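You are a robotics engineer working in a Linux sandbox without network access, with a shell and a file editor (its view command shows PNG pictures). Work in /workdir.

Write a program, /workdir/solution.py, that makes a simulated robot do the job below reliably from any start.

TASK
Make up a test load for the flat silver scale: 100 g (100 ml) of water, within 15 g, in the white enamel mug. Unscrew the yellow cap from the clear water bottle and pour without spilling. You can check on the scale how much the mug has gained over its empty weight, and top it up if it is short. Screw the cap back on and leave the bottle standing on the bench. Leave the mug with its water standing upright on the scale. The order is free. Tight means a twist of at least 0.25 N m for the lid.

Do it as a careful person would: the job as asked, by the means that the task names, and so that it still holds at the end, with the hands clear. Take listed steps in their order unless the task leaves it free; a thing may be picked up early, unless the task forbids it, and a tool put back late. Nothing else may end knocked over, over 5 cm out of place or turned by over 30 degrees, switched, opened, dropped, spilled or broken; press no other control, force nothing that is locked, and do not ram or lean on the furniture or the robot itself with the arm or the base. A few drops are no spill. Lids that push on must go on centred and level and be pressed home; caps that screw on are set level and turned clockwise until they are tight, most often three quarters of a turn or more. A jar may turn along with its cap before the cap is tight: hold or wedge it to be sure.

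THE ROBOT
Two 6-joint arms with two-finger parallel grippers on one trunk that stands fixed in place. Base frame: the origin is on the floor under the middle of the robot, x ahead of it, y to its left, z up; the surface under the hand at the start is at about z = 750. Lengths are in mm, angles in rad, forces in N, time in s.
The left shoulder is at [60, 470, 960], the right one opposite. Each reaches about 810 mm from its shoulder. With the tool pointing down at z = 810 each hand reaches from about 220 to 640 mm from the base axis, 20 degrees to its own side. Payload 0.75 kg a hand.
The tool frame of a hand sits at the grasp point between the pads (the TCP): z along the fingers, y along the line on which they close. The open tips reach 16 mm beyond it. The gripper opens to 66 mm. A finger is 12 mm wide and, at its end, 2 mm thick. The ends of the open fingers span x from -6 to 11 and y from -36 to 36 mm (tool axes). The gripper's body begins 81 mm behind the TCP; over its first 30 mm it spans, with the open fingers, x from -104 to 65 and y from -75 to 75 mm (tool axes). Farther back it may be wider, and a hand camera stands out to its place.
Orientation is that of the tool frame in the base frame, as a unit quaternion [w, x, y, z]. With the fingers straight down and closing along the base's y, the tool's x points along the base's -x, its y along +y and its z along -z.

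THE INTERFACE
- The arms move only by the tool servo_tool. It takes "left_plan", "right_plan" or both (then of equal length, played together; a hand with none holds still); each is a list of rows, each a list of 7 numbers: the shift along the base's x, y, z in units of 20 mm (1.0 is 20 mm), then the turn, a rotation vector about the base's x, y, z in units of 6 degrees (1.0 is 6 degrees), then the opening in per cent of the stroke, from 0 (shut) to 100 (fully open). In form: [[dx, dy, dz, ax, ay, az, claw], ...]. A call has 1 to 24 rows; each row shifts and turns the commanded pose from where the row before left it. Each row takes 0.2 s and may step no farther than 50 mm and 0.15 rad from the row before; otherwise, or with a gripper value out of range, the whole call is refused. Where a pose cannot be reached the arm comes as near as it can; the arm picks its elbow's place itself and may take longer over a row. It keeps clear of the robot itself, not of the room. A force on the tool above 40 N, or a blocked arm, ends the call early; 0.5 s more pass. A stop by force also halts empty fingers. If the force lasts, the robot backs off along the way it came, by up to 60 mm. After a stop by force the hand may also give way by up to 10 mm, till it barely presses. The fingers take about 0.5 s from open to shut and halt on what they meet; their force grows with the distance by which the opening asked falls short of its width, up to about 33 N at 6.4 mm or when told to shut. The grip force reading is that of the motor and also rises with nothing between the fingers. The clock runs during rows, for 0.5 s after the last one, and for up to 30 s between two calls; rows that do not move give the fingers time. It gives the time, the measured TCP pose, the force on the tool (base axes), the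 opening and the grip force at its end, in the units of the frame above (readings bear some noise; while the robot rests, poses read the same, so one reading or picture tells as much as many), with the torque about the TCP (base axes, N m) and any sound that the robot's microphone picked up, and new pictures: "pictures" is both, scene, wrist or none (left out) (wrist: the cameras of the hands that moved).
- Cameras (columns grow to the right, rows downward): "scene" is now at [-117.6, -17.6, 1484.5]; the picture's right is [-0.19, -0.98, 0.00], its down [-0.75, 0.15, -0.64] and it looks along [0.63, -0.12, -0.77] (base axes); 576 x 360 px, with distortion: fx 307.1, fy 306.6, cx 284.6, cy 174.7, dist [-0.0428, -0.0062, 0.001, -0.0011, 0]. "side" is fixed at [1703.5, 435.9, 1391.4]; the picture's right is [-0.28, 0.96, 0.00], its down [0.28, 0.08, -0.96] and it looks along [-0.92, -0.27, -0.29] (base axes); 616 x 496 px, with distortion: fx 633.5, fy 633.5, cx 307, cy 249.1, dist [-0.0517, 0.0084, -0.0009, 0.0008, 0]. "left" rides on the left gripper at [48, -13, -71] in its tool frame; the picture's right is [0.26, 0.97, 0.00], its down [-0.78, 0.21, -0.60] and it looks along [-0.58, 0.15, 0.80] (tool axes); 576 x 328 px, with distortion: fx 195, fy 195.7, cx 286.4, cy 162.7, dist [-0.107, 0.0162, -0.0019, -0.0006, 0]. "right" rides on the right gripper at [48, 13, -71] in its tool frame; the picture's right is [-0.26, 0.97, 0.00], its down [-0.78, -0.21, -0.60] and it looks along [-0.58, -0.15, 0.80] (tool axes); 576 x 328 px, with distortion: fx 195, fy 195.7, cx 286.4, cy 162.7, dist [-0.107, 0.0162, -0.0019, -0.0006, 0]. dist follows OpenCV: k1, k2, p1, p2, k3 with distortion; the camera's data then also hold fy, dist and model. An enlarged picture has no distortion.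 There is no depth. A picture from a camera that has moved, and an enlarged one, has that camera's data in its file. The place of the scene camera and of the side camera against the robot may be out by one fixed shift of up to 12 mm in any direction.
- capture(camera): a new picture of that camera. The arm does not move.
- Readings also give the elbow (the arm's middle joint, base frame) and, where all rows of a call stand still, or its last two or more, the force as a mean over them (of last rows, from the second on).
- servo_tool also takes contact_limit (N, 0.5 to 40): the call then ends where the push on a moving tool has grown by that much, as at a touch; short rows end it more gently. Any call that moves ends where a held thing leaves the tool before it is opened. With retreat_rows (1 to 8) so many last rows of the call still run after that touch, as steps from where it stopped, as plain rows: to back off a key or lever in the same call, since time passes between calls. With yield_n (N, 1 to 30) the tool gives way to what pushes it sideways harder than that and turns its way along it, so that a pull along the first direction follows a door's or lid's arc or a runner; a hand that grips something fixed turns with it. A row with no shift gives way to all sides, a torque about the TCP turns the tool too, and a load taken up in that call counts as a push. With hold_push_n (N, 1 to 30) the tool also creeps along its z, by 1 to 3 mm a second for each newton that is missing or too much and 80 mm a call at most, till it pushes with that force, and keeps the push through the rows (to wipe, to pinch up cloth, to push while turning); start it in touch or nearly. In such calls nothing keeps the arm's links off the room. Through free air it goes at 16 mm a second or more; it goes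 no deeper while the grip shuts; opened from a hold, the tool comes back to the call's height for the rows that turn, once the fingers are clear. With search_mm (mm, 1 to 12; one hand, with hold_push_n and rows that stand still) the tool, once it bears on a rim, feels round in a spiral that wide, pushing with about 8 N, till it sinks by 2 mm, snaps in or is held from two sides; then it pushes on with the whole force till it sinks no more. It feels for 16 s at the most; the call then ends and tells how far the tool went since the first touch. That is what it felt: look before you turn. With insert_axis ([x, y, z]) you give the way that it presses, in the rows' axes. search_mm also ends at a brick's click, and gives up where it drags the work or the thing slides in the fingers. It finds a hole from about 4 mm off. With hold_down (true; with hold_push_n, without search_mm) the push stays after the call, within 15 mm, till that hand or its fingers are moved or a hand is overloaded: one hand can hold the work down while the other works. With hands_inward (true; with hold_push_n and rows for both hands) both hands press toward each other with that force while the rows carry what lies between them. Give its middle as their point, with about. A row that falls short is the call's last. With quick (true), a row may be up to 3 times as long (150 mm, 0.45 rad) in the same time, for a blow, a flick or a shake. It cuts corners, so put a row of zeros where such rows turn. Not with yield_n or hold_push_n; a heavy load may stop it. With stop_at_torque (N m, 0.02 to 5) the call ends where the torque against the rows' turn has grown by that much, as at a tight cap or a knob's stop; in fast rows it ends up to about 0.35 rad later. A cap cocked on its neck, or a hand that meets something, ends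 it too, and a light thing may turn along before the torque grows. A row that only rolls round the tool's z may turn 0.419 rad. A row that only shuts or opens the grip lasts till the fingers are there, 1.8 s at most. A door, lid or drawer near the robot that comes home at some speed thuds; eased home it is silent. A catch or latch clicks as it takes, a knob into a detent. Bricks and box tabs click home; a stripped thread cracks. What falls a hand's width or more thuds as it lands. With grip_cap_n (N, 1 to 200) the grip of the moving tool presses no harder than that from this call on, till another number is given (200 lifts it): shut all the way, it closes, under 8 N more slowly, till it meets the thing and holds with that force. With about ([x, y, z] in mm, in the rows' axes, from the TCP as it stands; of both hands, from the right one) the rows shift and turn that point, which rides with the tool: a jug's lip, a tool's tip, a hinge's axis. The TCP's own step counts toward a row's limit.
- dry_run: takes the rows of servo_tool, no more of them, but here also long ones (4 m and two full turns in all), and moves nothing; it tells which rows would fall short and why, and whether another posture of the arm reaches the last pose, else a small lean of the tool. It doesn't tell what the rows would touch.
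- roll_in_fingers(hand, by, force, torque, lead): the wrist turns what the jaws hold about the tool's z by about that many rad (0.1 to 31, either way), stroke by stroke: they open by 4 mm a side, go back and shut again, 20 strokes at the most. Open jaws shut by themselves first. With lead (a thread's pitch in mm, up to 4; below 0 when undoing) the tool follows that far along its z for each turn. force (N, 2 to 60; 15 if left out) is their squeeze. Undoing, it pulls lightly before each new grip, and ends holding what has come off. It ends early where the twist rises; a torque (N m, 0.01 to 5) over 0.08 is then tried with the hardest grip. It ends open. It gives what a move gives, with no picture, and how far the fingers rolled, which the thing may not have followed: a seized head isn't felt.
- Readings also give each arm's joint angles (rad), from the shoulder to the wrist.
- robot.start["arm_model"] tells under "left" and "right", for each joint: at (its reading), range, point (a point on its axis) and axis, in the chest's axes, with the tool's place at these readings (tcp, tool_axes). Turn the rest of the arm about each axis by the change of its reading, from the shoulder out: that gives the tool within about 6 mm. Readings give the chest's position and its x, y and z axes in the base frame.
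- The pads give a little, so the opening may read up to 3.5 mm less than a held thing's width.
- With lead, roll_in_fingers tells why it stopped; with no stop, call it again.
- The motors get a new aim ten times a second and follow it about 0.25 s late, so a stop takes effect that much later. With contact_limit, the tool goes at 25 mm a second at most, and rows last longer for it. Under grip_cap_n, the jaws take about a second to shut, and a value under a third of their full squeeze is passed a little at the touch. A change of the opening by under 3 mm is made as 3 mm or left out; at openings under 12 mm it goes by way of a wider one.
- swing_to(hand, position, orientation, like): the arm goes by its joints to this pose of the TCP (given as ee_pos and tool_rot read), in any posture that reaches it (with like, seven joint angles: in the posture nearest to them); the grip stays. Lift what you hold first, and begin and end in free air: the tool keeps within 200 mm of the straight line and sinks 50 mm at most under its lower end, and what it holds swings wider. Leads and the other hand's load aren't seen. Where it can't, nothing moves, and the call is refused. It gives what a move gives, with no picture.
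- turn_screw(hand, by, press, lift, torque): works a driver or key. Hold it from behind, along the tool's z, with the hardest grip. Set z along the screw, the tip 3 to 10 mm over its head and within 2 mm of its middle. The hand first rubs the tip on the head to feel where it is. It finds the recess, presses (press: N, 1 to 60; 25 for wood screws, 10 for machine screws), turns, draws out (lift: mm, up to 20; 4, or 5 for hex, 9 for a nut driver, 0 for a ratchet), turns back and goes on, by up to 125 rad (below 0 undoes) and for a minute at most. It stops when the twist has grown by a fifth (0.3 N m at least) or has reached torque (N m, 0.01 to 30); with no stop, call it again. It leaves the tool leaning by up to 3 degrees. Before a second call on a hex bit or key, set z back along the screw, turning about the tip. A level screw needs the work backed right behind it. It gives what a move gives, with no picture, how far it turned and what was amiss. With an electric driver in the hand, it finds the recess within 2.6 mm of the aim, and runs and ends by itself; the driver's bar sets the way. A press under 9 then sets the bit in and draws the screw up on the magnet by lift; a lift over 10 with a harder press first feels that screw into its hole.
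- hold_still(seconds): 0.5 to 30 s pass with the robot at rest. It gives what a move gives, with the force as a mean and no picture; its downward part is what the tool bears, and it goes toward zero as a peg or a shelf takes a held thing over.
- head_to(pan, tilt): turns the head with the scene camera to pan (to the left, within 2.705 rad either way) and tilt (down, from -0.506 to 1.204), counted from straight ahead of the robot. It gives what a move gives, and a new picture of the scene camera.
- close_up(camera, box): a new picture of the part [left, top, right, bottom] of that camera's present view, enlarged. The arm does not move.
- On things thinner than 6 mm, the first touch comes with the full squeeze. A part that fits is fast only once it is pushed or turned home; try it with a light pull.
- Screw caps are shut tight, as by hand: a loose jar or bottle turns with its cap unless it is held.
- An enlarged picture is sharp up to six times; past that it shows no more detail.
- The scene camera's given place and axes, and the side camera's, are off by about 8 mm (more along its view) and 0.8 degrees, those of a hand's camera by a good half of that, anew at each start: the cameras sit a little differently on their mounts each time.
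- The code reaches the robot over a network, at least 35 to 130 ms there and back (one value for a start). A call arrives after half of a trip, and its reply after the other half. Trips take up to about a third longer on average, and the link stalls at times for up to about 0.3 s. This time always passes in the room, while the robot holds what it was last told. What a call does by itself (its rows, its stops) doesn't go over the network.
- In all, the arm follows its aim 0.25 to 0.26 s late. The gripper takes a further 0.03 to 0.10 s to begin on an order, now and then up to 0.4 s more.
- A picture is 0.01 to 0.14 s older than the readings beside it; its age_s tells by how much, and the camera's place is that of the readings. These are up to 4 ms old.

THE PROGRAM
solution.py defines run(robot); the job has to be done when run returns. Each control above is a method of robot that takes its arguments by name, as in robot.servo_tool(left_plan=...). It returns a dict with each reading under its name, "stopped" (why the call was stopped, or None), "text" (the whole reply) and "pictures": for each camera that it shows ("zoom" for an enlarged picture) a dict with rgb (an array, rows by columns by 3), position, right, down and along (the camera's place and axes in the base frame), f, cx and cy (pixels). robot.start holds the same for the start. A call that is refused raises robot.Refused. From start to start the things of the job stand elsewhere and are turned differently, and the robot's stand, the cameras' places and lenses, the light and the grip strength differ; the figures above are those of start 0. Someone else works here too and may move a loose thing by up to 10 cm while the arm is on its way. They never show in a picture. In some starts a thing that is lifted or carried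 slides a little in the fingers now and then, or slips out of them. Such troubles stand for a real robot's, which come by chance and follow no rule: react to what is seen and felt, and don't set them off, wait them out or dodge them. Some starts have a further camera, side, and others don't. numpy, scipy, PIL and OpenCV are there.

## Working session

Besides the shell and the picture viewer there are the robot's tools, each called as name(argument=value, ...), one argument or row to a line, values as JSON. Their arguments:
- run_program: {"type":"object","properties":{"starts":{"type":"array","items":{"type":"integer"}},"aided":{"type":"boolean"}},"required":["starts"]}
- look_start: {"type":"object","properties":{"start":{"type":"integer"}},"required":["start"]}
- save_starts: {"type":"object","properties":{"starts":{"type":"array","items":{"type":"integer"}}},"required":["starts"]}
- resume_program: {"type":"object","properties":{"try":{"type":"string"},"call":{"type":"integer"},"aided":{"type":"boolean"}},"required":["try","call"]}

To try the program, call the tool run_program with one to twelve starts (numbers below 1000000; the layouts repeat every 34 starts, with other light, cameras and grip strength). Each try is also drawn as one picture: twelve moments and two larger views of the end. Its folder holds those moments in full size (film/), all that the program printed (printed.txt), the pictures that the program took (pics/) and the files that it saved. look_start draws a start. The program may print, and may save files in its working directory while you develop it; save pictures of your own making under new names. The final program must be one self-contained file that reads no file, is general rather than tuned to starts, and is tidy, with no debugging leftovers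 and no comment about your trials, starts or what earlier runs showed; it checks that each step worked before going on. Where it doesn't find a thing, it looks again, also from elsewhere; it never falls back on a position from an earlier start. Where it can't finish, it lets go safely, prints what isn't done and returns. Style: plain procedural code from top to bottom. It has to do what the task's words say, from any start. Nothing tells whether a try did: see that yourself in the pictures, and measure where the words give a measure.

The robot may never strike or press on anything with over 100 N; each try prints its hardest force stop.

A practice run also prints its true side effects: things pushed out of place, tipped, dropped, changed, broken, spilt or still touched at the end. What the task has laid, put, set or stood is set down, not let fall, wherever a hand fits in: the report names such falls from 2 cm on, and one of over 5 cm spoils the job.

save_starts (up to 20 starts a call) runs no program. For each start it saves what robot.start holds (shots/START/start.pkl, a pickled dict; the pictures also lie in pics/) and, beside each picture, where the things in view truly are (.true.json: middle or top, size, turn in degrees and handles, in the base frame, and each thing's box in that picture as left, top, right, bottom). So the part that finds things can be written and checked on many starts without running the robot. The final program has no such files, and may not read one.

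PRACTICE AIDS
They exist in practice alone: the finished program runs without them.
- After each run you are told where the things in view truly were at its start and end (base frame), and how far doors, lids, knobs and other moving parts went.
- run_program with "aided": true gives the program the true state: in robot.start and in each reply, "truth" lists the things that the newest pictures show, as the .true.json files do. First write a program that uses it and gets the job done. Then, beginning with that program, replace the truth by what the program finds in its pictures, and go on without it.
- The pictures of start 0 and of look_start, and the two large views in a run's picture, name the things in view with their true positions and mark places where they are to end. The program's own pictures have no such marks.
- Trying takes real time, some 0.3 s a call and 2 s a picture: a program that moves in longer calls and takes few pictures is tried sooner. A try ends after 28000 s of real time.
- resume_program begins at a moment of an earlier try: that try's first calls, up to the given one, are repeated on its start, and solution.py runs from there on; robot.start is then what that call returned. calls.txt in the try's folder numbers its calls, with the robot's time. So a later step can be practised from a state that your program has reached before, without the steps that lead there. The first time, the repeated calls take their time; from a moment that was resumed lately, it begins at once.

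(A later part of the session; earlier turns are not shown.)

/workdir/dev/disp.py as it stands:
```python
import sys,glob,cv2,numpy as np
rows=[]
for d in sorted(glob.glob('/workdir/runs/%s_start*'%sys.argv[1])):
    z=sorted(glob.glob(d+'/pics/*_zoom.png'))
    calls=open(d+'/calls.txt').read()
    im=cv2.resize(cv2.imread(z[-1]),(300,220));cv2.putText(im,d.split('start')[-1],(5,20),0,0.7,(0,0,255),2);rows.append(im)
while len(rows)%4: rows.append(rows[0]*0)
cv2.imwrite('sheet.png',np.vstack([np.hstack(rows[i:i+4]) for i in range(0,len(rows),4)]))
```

```bash
cd /workdir/dev; tail -32 ../runs/040_start62/solution.py; cat ../runs/040_start62/printed.txt | head -40; awk '{print $1,$2,$4}' ../runs/051_start219400/calls.txt | sed -n 275,390p | tr '\n' ';'; tail -2 ../runs/051_start186247/calls.txt; python3 disp.py 051
```

```text
def run(robot):
    print('T at resume', robot.start['right_ft_torque'], robot.start['stopped'])
    def state(r):
        T={t['name']:t for t in robot.capture(camera='scene').get('truth',[])}
        T.update({t['name']:t for t in robot.capture(camera='right').get('truth',[])})
        print('T %.2f q6 %.1f'%(r['right_ft_torque'][2], r['right_joint angles'][6]*57.3), [(n,T[n].get('yaw'),T[n]['centre'][2]) for n in ('lid','water bottle') if n in T])
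    state(robot.start)
    for i in range(9):
        state(robot.servo_tool(right_plan=[[0,0,0,0,0,-0.5,0]]))
T at resume [0.07, 0.07, -0.56] stopped in row 3 (right hand): the torque grew by the amount asked; the commanded pose is now the measured one
T -0.56 q6 -154.7 [('lid', -24.0, 960.0), ('water bottle', -67.0, 857.0)]
T 0.15 q6 -154.3 [('lid', -25.0, 960.0), ('water bottle', -67.0, 857.0)]
T 0.55 q6 -153.2 [('lid', -26.0, 960.0), ('water bottle', -67.0, 857.0)]
T 0.81 q6 -151.0 [('lid', -27.0, 960.0), ('water bottle', -67.0, 857.0)]
T 0.98 q6 -148.4 [('lid', -27.0, 960.0), ('water bottle', -67.0, 857.0)]
T 0.82 q6 -145.1 [('lid', -27.0, 960.0), ('water bottle', -67.0, 857.0)]
T 0.79 q6 -142.0 [('lid', -27.0, 960.0), ('water bottle', -67.0, 857.0)]
T 0.70 q6 -138.9 [('lid', -27.0, 960.0), ('water bottle', -67.0, 857.0)]
T 0.66 q6 -135.5 [('lid', -27.0, 960.0), ('water bottle', -67.0, 857.0)]
T 0.50 q6 -132.0 [('lid', -26.0, 960.0), ('water bottle', -67.0, 857.0)]
275 300.6 servo_tool;276 301.4 servo_tool;277 302.2 servo_tool;278 303.0 servo_tool;279 303.8 servo_tool;280 304.6 servo_tool;281 305.4 servo_tool;282 306.2 servo_tool;283 307.0 servo_tool;284 307.8 servo_tool;285 308.6 servo_tool;286 309.9 servo_tool;287 315.3 servo_tool;288 317.2 servo_tool;289 318.0 servo_tool;290 318.1 close_up;291 319.1 servo_tool;292 319.9 servo_tool;293 320.7 servo_tool;294 321.9 servo_tool;295 324.5 hold_still;296 325.3 servo_tool;297 326.1 servo_tool;298 326.2 close_up;299 326.3 close_up;300 327.8 servo_tool;301 328.6 servo_tool;302 329.6 servo_tool;303 330.4 servo_tool;304 331.2 servo_tool;305 332.0 servo_tool;306 332.8 servo_tool;307 333.6 servo_tool;308 334.6 servo_tool;309 335.4 servo_tool;310 336.4 servo_tool;311 337.2 servo_tool;312 338.2 servo_tool;313 343.6 servo_tool;314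 345.8 servo_tool;315 346.7 servo_tool;316 347.5 servo_tool;317 348.3 servo_tool;318 349.1 servo_tool;319 349.9 servo_tool;320 350.7 servo_tool;321 351.5 servo_tool;322 352.3 servo_tool;323 353.1 servo_tool;324 353.9 servo_tool;325 354.7 servo_tool;326 355.5 servo_tool;327 357.6 servo_tool;328 359.0 servo_tool;329 360.0 servo_tool;330 361.0 servo_tool;331 366.4 servo_tool;332 371.9 servo_tool;333 372.6 servo_tool;334 373.4 servo_tool;335 374.2 servo_tool;336 374.3 close_up;337 375.4 servo_tool;338 376.2 servo_tool;339 376.3 close_up;340 377.7 servo_tool;341 378.5 servo_tool;342 379.7 servo_tool;343 380.5 servo_tool;344 381.3 servo_tool;345 382.1 servo_tool;346 382.9 servo_tool;347 383.8 servo_tool;348 384.6 servo_tool;349 385.4 servo_tool;350 386.2 servo_tool;351 387.0 servo_tool;352 387.8 servo_tool;353 388.6 servo_tool;354 389.4 servo_tool;355 390.3 servo_tool;356 391.1 servo_tool;357 391.9 servo_tool;358 392.9 servo_tool;359 393.8 servo_tool;360 394.6 servo_tool;361 395.4 servo_tool;362 396.1 servo_tool;363 397.1 servo_tool;364 397.9 servo_tool;365 398.8 servo_tool;366 399.6 servo_tool;367 400.4 servo_tool;368 401.2 servo_tool;369 402.0 servo_tool;370 402.8 servo_tool;371 404.0 servo_tool;372 405.4 servo_tool;373 406.2 servo_tool;374 407.4 servo_tool;375 408.6 servo_tool;376 411.4 servo_tool;377 413.1 servo_tool;378 414.7 servo_tool;379 419.2 servo_tool;380 422.2 servo_tool;381 422.3 close_up;382 424.9 servo_tool;383 426.2 servo_tool;384 426.3 close_up;385 428.1 hold_still;386 428.2 close_up;387 432.7 servo_tool;737 937.0 s close_up
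738 941.1 s servo_tool
```

View /workdir/dev/sheet.png

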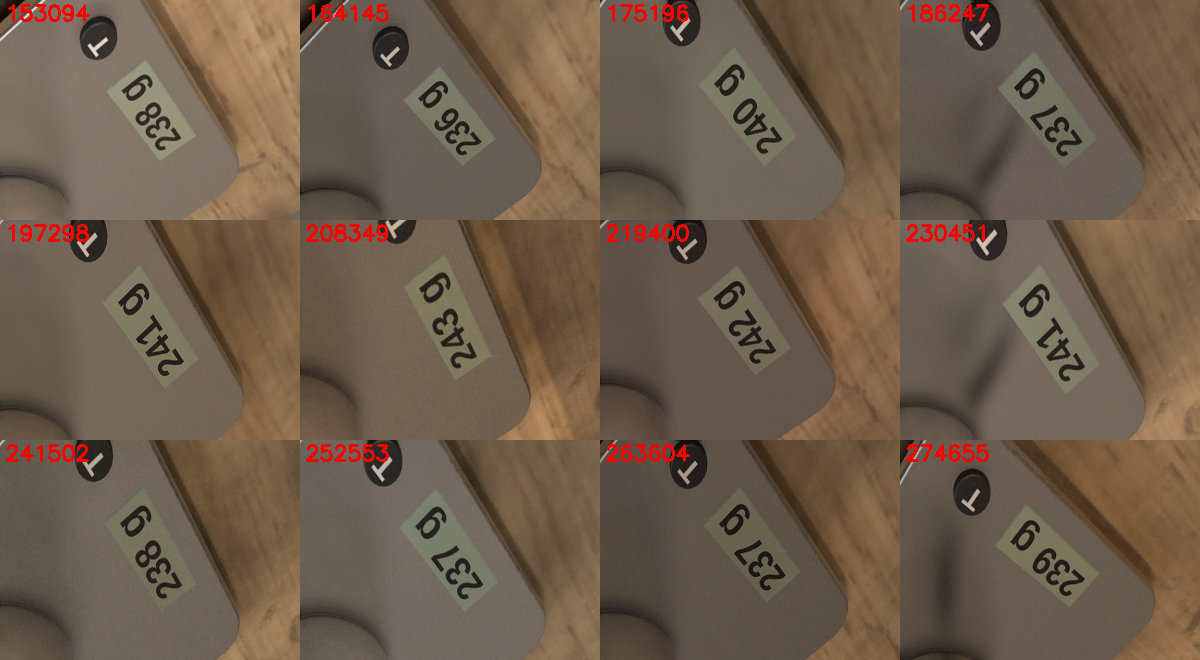

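```bash
cd /workdir; cat > solution.py <<'E'
def run(robot):
    def state(r):
        T={t['name']:t for t in robot.capture(camera='scene').get('truth',[])}
        T.update({t['name']:t for t in robot.capture(camera='right').get('truth',[])})
        print('T %.2f q6 %.1f w %.1f'%(r['right_ft_torque'][2], r['right_joint angles'][6]*57.3,r['right_grip_width']), [(n,T[n].get('yaw'),T[n]['centre'][2]) for n in ('lid','water bottle') if n in T])
    state(robot.start)
    for i in range(10):
        state(robot.servo_tool(right_plan=[[0,0,0,0,0,0.5,0]]))
E
```

```text
(no output)
```

resume_program(
  try="051_start219400",
  call=370,
  aided=true,
)

```text
start 219400: the program ran to its end; ended at 413 s after 32 calls; force stops 0; side effects: bottle is still touched; bottle/cap is still touched; picture: runs/052_start219400/film.png
truly, at the start (base frame, mm): water bottle middle [481.0, -84.0, 856.0], turned -42.0 degrees; enamel mug middle [365.0, 70.0, 790.0], turned -65.0 degrees; fruit scale pan top [448.0, 329.0, 768.0], turned -90.0 degrees; lid middle [481.0, -84.0, 960.0], turned -42.0 degrees; fruit scale tare button middle [344.0, 274.0, 769.0], slid to -0.0 (shut 0.0, open 2.0); fruit scale middle [430.0, 329.0, 759.0], turned -90.0 degrees
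truly, at the end (base frame, mm): water bottle middle [309.0, -95.0, 857.0], turned -30.0 degrees; enamel mug middle [459.0, 319.0, 808.0], turned -39.0 degrees; fruit scale pan top [448.0, 329.0, 768.0], turned -90.0 degrees; lid middle [307.0, -95.0, 961.0], turned -170.0 degrees; fruit scale tare button middle [344.0, 274.0, 769.0], slid to -0.0 (shut 0.0, open 2.0); foam sleeve middle [690.0, -234.0, 758.0], its own corners [[626.0, -210.0, 759.0], [630.0, -268.0, 760.0], [754.0, -259.0, 757.0], [750.0, -201.0, 760.0]], 100% lying open
truly, parts that move: fruit scale tare button slides from 0 (shut) to 2 (open) mm: -0 at the start, -0 to -0 on the way, -0 at the end
T 0.57 q6 13.2 w 30.3 [('lid', 163.0, 962.0), ('water bottle', -31.0, 858.0)]
T -0.07 q6 12.9 w 30.3 [('lid', 164.0, 962.0), ('water bottle', -31.0, 858.0)]
T -0.54 q6 11.7 w 30.3 [('lid', 165.0, 962.0), ('water bottle', -31.0, 858.0)]
T -0.52 q6 8.6 w 30.3 [('lid', 168.0, 962.0), ('water bottle', -31.0, 858.0)]
T -0.47 q6 5.4 w 30.3 [('lid', 171.0, 961.0), ('water bottle', -30.0, 858.0)]
T -0.41 q6 2.2 w 30.3 [('lid', 174.0, 961.0), ('water bottle', -30.0, 858.0)]
T -0.35 q6 -1.7 w 30.4 [('lid', 177.0, 961.0), ('water bottle', -30.0, 857.0)]
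T -0.33 q6 -4.4 w 30.4 [('lid', -180.0, 961.0), ('water bottle', -30.0, 857.0)]
T -0.18 q6 -8.3 w 30.4 [('lid', -176.0, 961.0), ('water bottle', -30.0, 857.0)]
T -0.15 q6 -11.6 w 30.4 [('lid', -173.0, 961.0), ('water bottle', -30.0, 857.0)]
T -0.06 q6 -14.6 w 30.4 [('lid', -170.0, 961.0), ('water bottle', -30.0, 857.0)]
```

```bash
cd /workdir; cp dev/final_v4.py solution.py; cmp solution.py runs/051_start219400/solution.py && echo restored
```

```text
restored
```

```bash
cd /workdir; sed -n 364,432p solution.py; grep -n "open(\|pickle\|truth\|import " solution.py; grep -n "#" solution.py | grep -v "^[0-9]*:[.+#]\{20\}" | cut -c1-150 | tail -50
```

```text
def match_grain(first, second, points, span, half=16):
    """Pairs of bench points at which two views show the same grain, up to span cells apart."""
    (a, wood_a), (b, wood_b) = first, second
    b = np.pad(b, span)
    step = points[1, 0, 0] - points[0, 0, 0]
    pairs = []
    for i in range(half, a.shape[0] - half, int(48 / step)):
        for j in range(half, a.shape[1] - half, int(48 / step)):
            patch = np.s_[i - half:i + half, j - half:j + half]
            if not wood_a[i, j] or wood_a[patch].mean() < 0.9 or wood_b[patch].mean() < 0.7:
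                continue
            fit = cv2.matchTemplate(b[i - half:i + half + 2 * span, j - half:j + half + 2 * span], a[patch],
                                    cv2.TM_CCOEFF_NORMED)
            u, v = np.unravel_index(fit.argmax(), fit.shape)
            if fit[u, v] > 0.5 and min(u, v) > 0 and max(u, v) < 2 * span:
                peak = [(c[0] - c[2]) / (2 * (c[0] + c[2] - 2 * c[1]) - 1e-9)
                        for c in (fit[u - 1:u + 2, v], fit[u, v - 1:v + 2])]
                pairs.append([points[i, j], points[i, j] + step * np.r_[np.add(peak, [u - span, v - span]), 0]])
    pairs = np.array(pairs)
    if len(pairs) < 8:
        return pairs[:0]
    agree = cv2.findHomography(pairs[:, 0, :2].copy(), pairs[:, 1, :2].copy(), cv2.RANSAC, 1.5 * step)[1][:, 0] > 0
    return pairs[agree] if agree.sum() >= 8 else pairs[:0]


def renewed(views):
    return [view_of(view["picture"], view["camera"], view["q"]) for view in views]


def calibration_misfit(errors, views, owners, rays):
    """How far apart matched rays meet the bench, and how unlikely the errors are."""
    ERRORS.update(zip(("left", "right", "scene"), np.split(errors.copy(), [12, 24])))
    views = renewed(views)
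    places = np.array([view["place"] for view in views])[owners]
    ways = np.einsum("nkij,nkj->nki", np.array([view["axes"] for view in views])[owners], rays)
    lengths = (BENCH - places[..., 2]) / ways[..., 2]
    spots = places + ways * lengths[..., None]
    apart = (spots[:, 0, :2] - spots[:, 1, :2]) * (350 / lengths.mean(1))[:, None] ** 2
    usual = [0.025, 0.007, 0.007, 0.045, 0.04, 0.04, 4, 4, 4, 0.006, 0.006, 0.006] * 2 + [8] * 3 + [0.01] * 3
    return np.r_[apart.ravel(), 2 * errors / usual]


def calibrate(views):
    """Fit joint offsets and camera mounts so that all views agree on the bench's grain."""
    errors = np.r_[ERRORS["left"], ERRORS["right"], ERRORS["scene"]]
    for step, span in ((3.0, 28), (2.0, 10), (1.5, 4)):
        views = renewed(views)
        points = grid((180, -600), (900, 600), step, BENCH)
        grains = [grain(view, points) for view in views]
        owners, rays = [], []
        for i in range(len(views)):
            for j in range(i):
                for pair in match_grain(grains[i], grains[j], points, span):
                    owners.append((i, j))
                    rays.append([(spot - views[k]["place"]) @ views[k]["axes"] for spot, k in zip(pair, (i, j))])
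        if len(owners) < 50:
            return False
        owners, rays = np.array(owners), np.array(rays)
        rays /= np.linalg.norm(rays, axis=2)[..., None]
        errors = least_squares(calibration_misfit, errors, args=(views, owners, rays), x_scale="jac",
                               loss="soft_l1", f_scale=step, max_nfev=15).x
        misfit = calibration_misfit(errors, views, owners, rays)
    well_seen = [view["camera"] for k, view in enumerate(views) if (owners == k).sum() > 30]
    return np.median(np.abs(misfit)) < 1.0 and min(well_seen.count(hand) for hand in HANDS) >= 5

# ------------------------------------------------------- finding the things

7:import itertools
9:import cv2
10:import numpy as np
11:from scipy.optimize import least_squares
12:from scipy.spatial.transform import Rotation
14:WATER = 100  # grams to pour
20:PITCH = 3.0  # of the cap's thread
21:TIGHT = 0.55  # N m as read, which leaves room for the wrist's friction
22:WRIST = 200.0  # from the TCP back to the middle of the wrist
25:ARMS = {}  # per hand: kinematics, friction state and grip order
26:ERRORS = {}  # per camera: its mount's shift and turn, and before them a hand's six joint offsets
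27:NOW = {}  # the newest readings, and how far the job has got
28:HELD = {}  # per hand that carries something: its name, the fingers' width and a pose in which it can be set down
35:# ---------------------------------------------------------------- kinematics
149:# -------------------------------------------------------------------- motion
196:    lag = lag + (last - angles(hand)) * (lengths < 0.06)  # after a long way, what is left over is sag
281:# ------------------------------------------------------------------- cameras
350:# --------------------------------------------------------------- calibration
431:# ------------------------------------------------------- finding the things
434:CAP_Z = BENCH + 210  # middle of the cap on the standing bottle
435:RING_Z = BENCH + 200  # the yellow ring that stays on its neck
437:LABEL_Z = BENCH + 112  # the top of its label
440:MUG_HEIGHT = 78.0  # to the middle of its dark rim
442:PAN = np.array([18.0, 0.0, 0.0])  # places on the scale, from its middle
464:"""  # the display's signs, 1 mm to a character
474:CAP_SHAPE = np.vstack([LOOSE_CAP, circle(RING_RADIUS, -14)])  # with the ring under it
652:    lines = slides[4:-4][line_like > np.interp(slides[4:-4], [0, 35], [0.025, 0.08])]  # it shows better near the lens
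675:    font = np.array([[".+#".index(mark) for mark in row] for row in FONT.split()], np.float32)
692:# ------------------------------------------------------------------ planning
702:GRIP_Z = BENCH + 100  # where the left hand holds the bottle
703:CARRY_Z = BENCH + 305  # where it carries it, clear of the mug even if it should hang by its neck
704:GRIP_AHEAD = 5.0  # the bottle's axis lies this far beyond the TCP, in the middle of the pads
705:LIP = np.array([GRIP_Z - CAP_Z - 3, -11, GRIP_AHEAD])  # the bottle's lip, in that hand's axes
706:RING = np.array([GRIP_Z - RING_Z, 0, GRIP_AHEAD])  # and the middle of the ring on its neck
707:LABEL = np.array([GRIP_Z - LABEL_Z, 0, GRIP_AHEAD])  # and of the label's top
708:THINGS = {}  # cap, mug (the middle of its rim), handle, scale, scale yaw, and the views that showed them
904:# ------------------------------------------------- getting about and looking
908:            (250, 300, 1140, -45, -15, 0)]  # x, y, z, yaw, tilt and roll of the left hand; the right one mirrors them
996:    near_wall = cap + 15 * toward / norm(toward) + circle(3)  # unlike the top, it shows no glare
997:    if hand == "left":  # from below, its camera tells the direction better than the distance
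1005:# ------------------------------------------------------- arranging the things
1045:        may_hang = HELD[hand]["name"] == "bottle"  # it can slide down as far as its neck
1132:# -------------------------------------------------------------------- the cap
1241:    if pose("left")[0][2] > GRIP_Z + 25:  # the bottle has slipped down through the fingers
1283:# ------------------------------------------------------------------ the water
1311:    if shift[2] > -9:  # else the ring is too near for that line to be the label's top
1329:        wanted = np.clip((target - grams) / 6, 2.5, 9)  # g/s
1391:# -------------------------------------------------------------------- the job
```

run_program(
  starts=[311027,348861,402219,457733,512906,566142,623458,689017,731594,790260,845381,917725],
)

```text
start 311027: the program ran to its end; ended at 481 s after 403 calls; force stops 0; side effects: none; picture: runs/053_start311027/film.png
truly, at the start (base frame, mm): water bottle middle [469.0, -177.0, 856.0], turned -51.0 degrees; enamel mug middle [430.0, -1.0, 790.0], turned 146.0 degrees; fruit scale pan top [455.0, 200.0, 768.0], turned -90.0 degrees; lid middle [469.0, -177.0, 960.0], turned -51.0 degrees; fruit scale tare button middle [351.0, 145.0, 769.0], slid to -0.0 (shut 0.0, open 2.0); fruit scale middle [437.0, 200.0, 759.0], turned -90.0 degrees; foam sleeve middle [640.0, -284.0, 758.0], its own corners [[576.0, -260.0, 759.0], [580.0, -318.0, 760.0], [704.0, -309.0, 757.0], [700.0, -251.0, 760.0]], 100% lying open
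truly, at the end (base frame, mm): water bottle middle [319.0, -105.0, 856.0], turned -32.0 degrees; enamel mug middle [445.0, 204.0, 808.0], turned 169.0 degrees; fruit scale pan top [455.0, 200.0, 768.0], turned -90.0 degrees; lid middle [319.0, -105.0, 960.0], turned 13.0 degrees; fruit scale middle [437.0, 200.0, 759.0], turned -90.0 degrees; fruit scale tare button middle [351.0, 145.0, 769.0], slid to -0.0 (shut 0.0, open 2.0)
truly, parts that move: fruit scale tare button slides from 0 (shut) to 2 (open) mm: -0 at the start, -0 to -0 on the way, -0 at the end
Trouble: the mug is not where it was
The mug on the scale has gained 101 g, and the bottle stands shut.

start 348861: the program ran to its end; ended at 433 s after 363 calls; force stops 0; side effects: none; picture: runs/053_start348861/film.png
truly, at the start (base frame, mm): water bottle middle [424.0, -319.0, 856.0], turned -152.0 degrees; enamel mug middle [572.0, -100.0, 790.0], turned 148.0 degrees; fruit scale pan top [448.0, 86.0, 768.0], turned -90.0 degrees; lid middle [424.0, -319.0, 960.0], turned -152.0 degrees; fruit scale tare button middle [344.0, 31.0, 769.0], slid to -0.0 (shut 0.0, open 2.0); fruit scale middle [430.0, 86.0, 759.0], turned -90.0 degrees
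truly, at the end (base frame, mm): water bottle middle [314.0, -104.0, 856.0], turned -122.0 degrees; enamel mug middle [452.0, 98.0, 808.0], turned 173.0 degrees; fruit scale pan top [448.0, 86.0, 768.0], turned -90.0 degrees; lid middle [314.0, -104.0, 960.0], turned -77.0 degrees
truly, parts that move: fruit scale tare button slides from 0 (shut) to 2 (open) mm: -0 at the start, -0 to -0 on the way, -0 at the end
The mug on the scale has gained 98 g, and the bottle stands shut.

start 402219: the program ran to its end; ended at 394 s after 345 calls; force stops 0; side effects: none; picture: runs/053_start402219/film.png
truly, at the start (base frame, mm): water bottle middle [351.0, -221.0, 856.0], turned -91.0 degrees; enamel mug middle [336.0, 12.0, 790.0], turned 145.0 degrees; fruit scale pan top [440.0, 250.0, 768.0], turned -90.0 degrees; lid middle [351.0, -221.0, 960.0], turned -91.0 degrees; fruit scale tare button middle [336.0, 195.0, 769.0], slid to -0.0 (shut 0.0, open 2.0); fruit scale middle [422.0, 250.0, 759.0], turned -90.0 degrees
truly, at the end (base frame, mm): water bottle middle [315.0, -94.0, 856.0], turned -68.0 degrees; enamel mug middle [425.0, 250.0, 808.0], turned 176.0 degrees; fruit scale pan top [440.0, 250.0, 768.0], turned -90.0 degrees; lid middle [315.0, -94.0, 960.0], turned -27.0 degrees; fruit scale middle [422.0, 250.0, 759.0], turned -90.0 degrees; fruit scale tare button middle [336.0, 195.0, 769.0], slid to -0.0 (shut 0.0, open 2.0)
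truly, parts that move: fruit scale tare button slides from 0 (shut) to 2 (open) mm: -0 at the start, -0 to -0 on the way, -0 at the end
The mug on the scale has gained 101 g, and the bottle stands shut.

start 457733: the program ran to its end; ended at 426 s after 363 calls; force stops 0; side effects: none; picture: runs/053_start457733/film.png
truly, at the start (base frame, mm): water bottle middle [403.0, -213.0, 856.0], turned 108.0 degrees; enamel mug middle [412.0, 50.0, 790.0], turned -111.0 degrees; fruit scale pan top [398.0, 229.0, 768.0], turned -90.0 degrees; lid middle [403.0, -213.0, 960.0], turned 108.0 degrees; fruit scale tare button middle [294.0, 174.0, 769.0], slid to -0.0 (shut 0.0, open 2.0); fruit scale middle [380.0, 229.0, 759.0], turned -90.0 degrees
truly, at the end (base frame, mm): water bottle middle [317.0, -98.0, 856.0], turned 136.0 degrees; enamel mug middle [408.0, 218.0, 808.0], turned -38.0 degrees; fruit scale pan top [398.0, 229.0, 768.0], turned -90.0 degrees; lid middle [317.0, -98.0, 960.0], turned 173.0 degrees; fruit scale middle [380.0, 229.0, 759.0], turned -90.0 degrees; fruit scale tare button middle [294.0, 174.0, 769.0], slid to -0.0 (shut 0.0, open 2.0)
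truly, parts that move: fruit scale tare button slides from 0 (shut) to 2 (open) mm: -0 at the start, -0 to -0 on the way, -0 at the end
The mug on the scale has gained 98 g, and the bottle stands shut.

start 512906: the program ran to its end; ended at 376 s after 336 calls; force stops 0; side effects: none; picture: runs/053_start512906/film.png
truly, at the start (base frame, mm): water bottle middle [352.0, -324.0, 856.0], turned -68.0 degrees; enamel mug middle [507.0, -154.0, 790.0], turned -164.0 degrees; fruit scale pan top [448.0, 56.0, 768.0], turned -90.0 degrees; lid middle [352.0, -324.0, 960.0], turned -68.0 degrees
truly, at the end (base frame, mm): water bottle middle [307.0, -104.0, 856.0], turned -34.0 degrees; enamel mug middle [448.0, 59.0, 808.0], turned -147.0 degrees; fruit scale pan top [448.0, 56.0, 768.0], turned -90.0 degrees; lid middle [307.0, -104.0, 960.0], turned 10.0 degrees
truly, parts that move: fruit scale tare button slides from 0 (shut) to 2 (open) mm: -0 at the start, -0 to -0 on the way, -0 at the end
The mug on the scale has gained 99 g, and the bottle stands shut.

start 566142: the program ran to its end; ended at 401 s after 368 calls; force stops 0; side effects: none; picture: runs/053_start566142/film.png
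truly, at the start (base frame, mm): water bottle middle [493.0, -256.0, 856.0], turned 105.0 degrees; enamel mug middle [534.0, 77.0, 790.0], turned -153.0 degrees; fruit scale pan top [448.0, 256.0, 768.0], turned -90.0 degrees; lid middle [493.0, -256.0, 960.0], turned 105.0 degrees; fruit scale tare button middle [344.0, 201.0, 769.0], slid to -0.0 (shut 0.0, open 2.0); fruit scale middle [430.0, 256.0, 759.0], turned -90.0 degrees
truly, at the end (base frame, mm): water bottle middle [330.0, -95.0, 856.0], turned 146.0 degrees; enamel mug middle [440.0, 250.0, 808.0], turned -145.0 degrees; fruit scale pan top [448.0, 256.0, 768.0], turned -90.0 degrees; lid middle [330.0, -95.0, 960.0], turned -173.0 degrees; fruit scale middle [430.0, 256.0, 759.0], turned -90.0 degrees; fruit scale tare button middle [344.0, 201.0, 769.0], slid to -0.0 (shut 0.0, open 2.0)
truly, parts that move: fruit scale tare button slides from 0 (shut) to 2 (open) mm: -0 at the start, -0 to -0 on the way, -0 at the end
The mug on the scale has gained 100 g, and the bottle stands shut.

start 623458: the program ran to its end; ended at 395 s after 341 calls; force stops 0; side effects: none; picture: runs/053_start623458/film.png
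truly, at the start (base frame, mm): water bottle middle [396.0, -175.0, 856.0], turned -65.0 degrees; enamel mug middle [335.0, -19.0, 790.0], turned 63.0 degrees; fruit scale pan top [401.0, 250.0, 768.0], turned -90.0 degrees; lid middle [396.0, -175.0, 960.0], turned -65.0 degrees; fruit scale tare button middle [297.0, 195.0, 769.0], slid to -0.0 (shut 0.0, open 2.0); fruit scale middle [383.0, 250.0, 759.0], turned -90.0 degrees
truly, at the end (base frame, mm): water bottle middle [313.0, -100.0, 856.0], turned -56.0 degrees; enamel mug middle [399.0, 261.0, 808.0], turned 92.0 degrees; fruit scale pan top [401.0, 250.0, 768.0], turned -90.0 degrees; lid middle [313.0, -100.0, 960.0], turned -9.0 degrees; fruit scale middle [383.0, 250.0, 759.0], turned -90.0 degrees; fruit scale tare button middle [297.0, 195.0, 769.0], slid to -0.0 (shut 0.0, open 2.0)
truly, parts that move: fruit scale tare button slides from 0 (shut) to 2 (open) mm: -0 at the start, -0 to -0 on the way, -0 at the end
The mug on the scale has gained 95 g, and the bottle stands shut.

start 689017: the program ran to its end; ended at 395 s after 338 calls; force stops 0; side effects: none; picture: runs/053_start689017/film.png
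truly, at the start (base frame, mm): water bottle middle [288.0, -176.0, 856.0], turned 36.0 degrees; enamel mug middle [305.0, 22.0, 790.0], turned -112.0 degrees; fruit scale pan top [356.0, 250.0, 768.0], turned -90.0 degrees; lid middle [288.0, -176.0, 960.0], turned 36.0 degrees; fruit scale tare button middle [252.0, 195.0, 769.0], slid to -0.0 (shut 0.0, open 2.0); fruit scale middle [338.0, 250.0, 759.0], turned -90.0 degrees
truly, at the end (base frame, mm): water bottle middle [320.0, -98.0, 856.0], turned 57.0 degrees; enamel mug middle [362.0, 234.0, 808.0], turned -86.0 degrees; fruit scale pan top [356.0, 250.0, 768.0], turned -90.0 degrees; lid middle [320.0, -98.0, 960.0], turned 94.0 degrees; fruit scale middle [338.0, 250.0, 759.0], turned -90.0 degrees; fruit scale tare button middle [252.0, 195.0, 769.0], slid to -0.0 (shut 0.0, open 2.0)
truly, parts that move: fruit scale tare button slides from 0 (shut) to 2 (open) mm: -0 at the start, -0 to -0 on the way, -0 at the end
The mug on the scale has gained 102 g, and the bottle stands shut.

start 731594: the program ran to its end; ended at 388 s after 340 calls; force stops 0; side effects: none; picture: runs/053_start731594/film.png
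truly, at the start (base frame, mm): water bottle middle [352.0, -324.0, 856.0], turned -68.0 degrees; enamel mug middle [507.0, -154.0, 790.0], turned -164.0 degrees; fruit scale pan top [448.0, 56.0, 768.0], turned -90.0 degrees; lid middle [352.0, -324.0, 960.0], turned -68.0 degrees
truly, at the end (base frame, mm): water bottle middle [308.0, -102.0, 856.0], turned -41.0 degrees; enamel mug middle [445.0, 55.0, 808.0], turned -148.0 degrees; fruit scale pan top [448.0, 56.0, 768.0], turned -90.0 degrees; lid middle [308.0, -102.0, 960.0], turned 2.0 degrees
truly, parts that move: fruit scale tare button slides from 0 (shut) to 2 (open) mm: -0 at the start, -0 to -0 on the way, -0 at the end
The mug on the scale has gained 100 g, and the bottle stands shut.

start 790260: the program ran to its end; ended at 400 s after 355 calls; force stops 0; side effects: none; picture: runs/053_start790260/film.png
truly, at the start (base frame, mm): water bottle middle [481.0, -84.0, 856.0], turned -42.0 degrees; enamel mug middle [365.0, 70.0, 790.0], turned -65.0 degrees; fruit scale pan top [448.0, 329.0, 768.0], turned -90.0 degrees; lid middle [481.0, -84.0, 960.0], turned -42.0 degrees; fitted sleeve middle [544.0, -755.0, 782.0], its own corners [[488.0, -742.0, 783.0], [494.0, -788.0, 773.0], [599.0, -786.0, 775.0], [595.0, -721.0, 792.0]], 100% lying open; large sleeved mango middle [544.0, -755.0, 782.0], turned 6.0 degrees; fruit scale tare button middle [344.0, 274.0, 769.0], slid to -0.0 (shut 0.0, open 2.0); fruit scale middle [430.0, 329.0, 759.0], turned -90.0 degrees
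truly, at the end (base frame, mm): water bottle middle [320.0, -91.0, 856.0], turned -6.0 degrees; enamel mug middle [459.0, 321.0, 808.0], turned -36.0 degrees; fruit scale pan top [448.0, 329.0, 768.0], turned -90.0 degrees; lid middle [320.0, -91.0, 960.0], turned 37.0 degrees; fruit scale tare button middle [344.0, 274.0, 769.0], slid to -0.0 (shut 0.0, open 2.0); fruit scale middle [430.0, 329.0, 759.0], turned -90.0 degrees
truly, parts that move: fruit scale tare button slides from 0 (shut) to 2 (open) mm: -0 at the start, -0 to -0 on the way, -0 at the end
The mug on the scale has gained 98 g, and the bottle stands shut.

start 845381: the program ran to its end; ended at 467 s after 403 calls; force stops 0; side effects: none; picture: runs/053_start845381/film.png
truly, at the start (base frame, mm): water bottle middle [580.0, -240.0, 856.0], turned -155.0 degrees; enamel mug middle [449.0, 8.0, 790.0], turned -12.0 degrees; fruit scale pan top [498.0, 198.0, 768.0], turned -90.0 degrees; lid middle [580.0, -240.0, 960.0], turned -155.0 degrees; fruit scale tare button middle [394.0, 143.0, 769.0], slid to -0.0 (shut 0.0, open 2.0); fruit scale middle [480.0, 198.0, 759.0], turned -90.0 degrees
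truly, at the end (base frame, mm): water bottle middle [312.0, -96.0, 856.0], turned -121.0 degrees; enamel mug middle [510.0, 197.0, 808.0], turned 15.0 degrees; fruit scale pan top [498.0, 198.0, 768.0], turned -90.0 degrees; lid middle [312.0, -96.0, 960.0], turned -80.0 degrees; fruit scale middle [480.0, 198.0, 759.0], turned -90.0 degrees; fruit scale tare button middle [394.0, 143.0, 769.0], slid to -0.0 (shut 0.0, open 2.0)
truly, parts that move: fruit scale tare button slides from 0 (shut) to 2 (open) mm: -0 at the start, -0 to -0 on the way, -0 at the end
Trouble: the bottle is not where it was
The mug on the scale has gained 97 g, and the bottle stands shut.

start 917725: the program ran to its end; ended at 391 s after 350 calls; force stops 0; side effects: none; picture: runs/053_start917725/film.png
truly, at the start (base frame, mm): water bottle middle [239.0, -126.0, 856.0], turned -101.0 degrees; enamel mug middle [419.0, 46.0, 790.0], turned -104.0 degrees; fruit scale pan top [365.0, 300.0, 768.0], turned -90.0 degrees; lid middle [239.0, -126.0, 960.0], turned -101.0 degrees; fruit scale tare button middle [261.0, 245.0, 769.0], slid to -0.0 (shut 0.0, open 2.0); fruit scale middle [347.0, 300.0, 759.0], turned -90.0 degrees
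truly, at the end (base frame, mm): water bottle middle [322.0, -94.0, 856.0], turned -103.0 degrees; enamel mug middle [372.0, 285.0, 808.0], turned -78.0 degrees; fruit scale pan top [365.0, 300.0, 768.0], turned -90.0 degrees; lid middle [322.0, -94.0, 960.0], turned -62.0 degrees; fruit scale middle [347.0, 300.0, 759.0], turned -90.0 degrees; fruit scale tare button middle [261.0, 245.0, 769.0], slid to -0.0 (shut 0.0, open 2.0)
truly, parts that move: fruit scale tare button slides from 0 (shut) to 2 (open) mm: -0 at the start, -0 to -0 on the way, -0 at the end
The mug on the scale has gained 100 g, and the bottle stands shut.
```

```bash
cd /workdir/dev; python3 disp.py 053; cd ..; cmp solution.py dev/final_v4.py && cmp solution.py runs/053_start917725/solution.py && echo same; cd runs; echo final: $(cat 049*/printed.txt 050*/printed.txt 051*/printed.txt 053*/printed.txt | grep -o "gained [0-9]*" | awk '{print $2}' | sort -n | sed -n '1p;$p'); echo slid; grep -l "slid\|slipped" 049*/printed.txt 050*/printed.txt 051*/printed.txt 053*/printed.txt; echo moved; grep -l "not where" 049*/printed.txt 050*/printed.txt 051*/printed.txt 053*/printed.txt; ls -d 0[2-4]*_start* | cut -c1-3 | uniq -c | tr '\n' ';'; for d in 029 030 031 032 034 035 036; do for r in ${d}_start*; do echo $r $(grep -c "Spy" $r/solution.py) $(tail -1 $r/printed.txt | cut -c1-90); done; done
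```

```text
same
final: 95 103
slid
050_start108890/printed.txt
050_start53635/printed.txt
050_start86788/printed.txt
051_start186247/printed.txt
moved
050_start119941/printed.txt
050_start42584/printed.txt
050_start53635/printed.txt
051_start230451/printed.txt
051_start274655/printed.txt
053_start311027/printed.txt
053_start845381/printed.txt
      6 020;      6 021;     12 022;      1 023;      1 024;      1 025;      1 026;      6 027;     12 028;      1 029;      1 030;      1 031;      1 032;     12 033;      1 034;      2 035;      1 036;     12 037;     12 038;      1 039;      1 040;     12 041;      1 042;      1 043;      1 044;      1 045;      1 046;      1 047;      5 048;     12 049;029_start27 2
030_start27 2
031_start22 2
032_start12 2
034_start24 2
035_start34 2 The mug on the scale has gained 99 g, and the bottle stands shut.
035_start39 2 The mug on the scale has gained 100 g, and the bottle stands shut.
036_start34 2
```

View /workdir/dev/sheet.png

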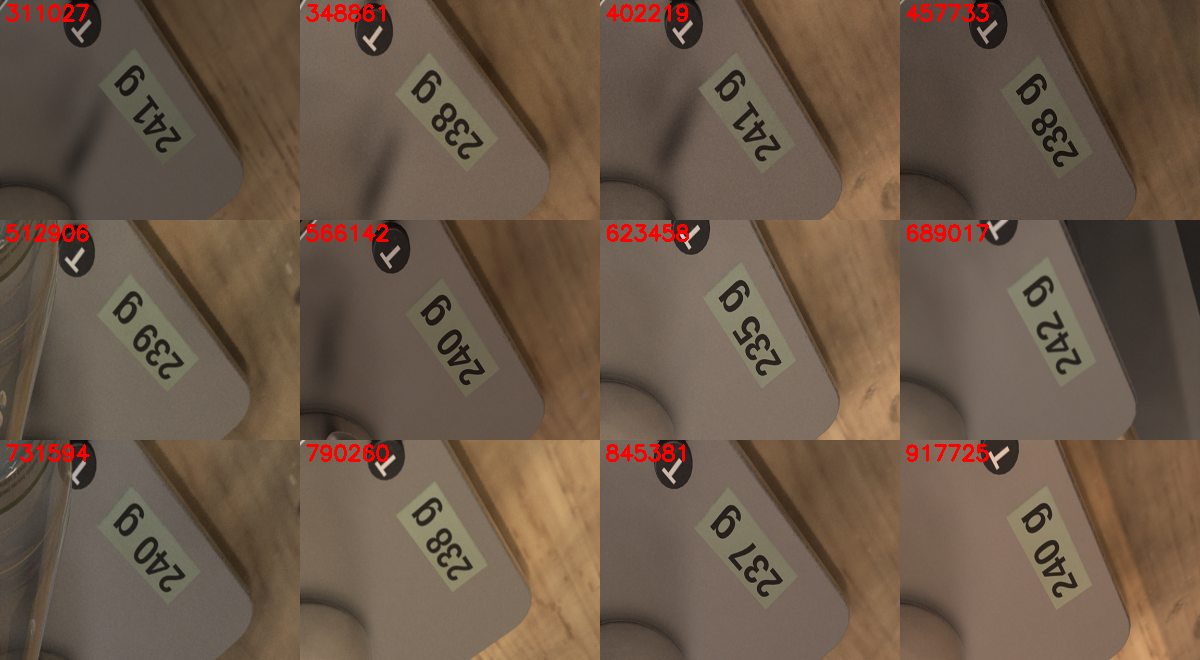

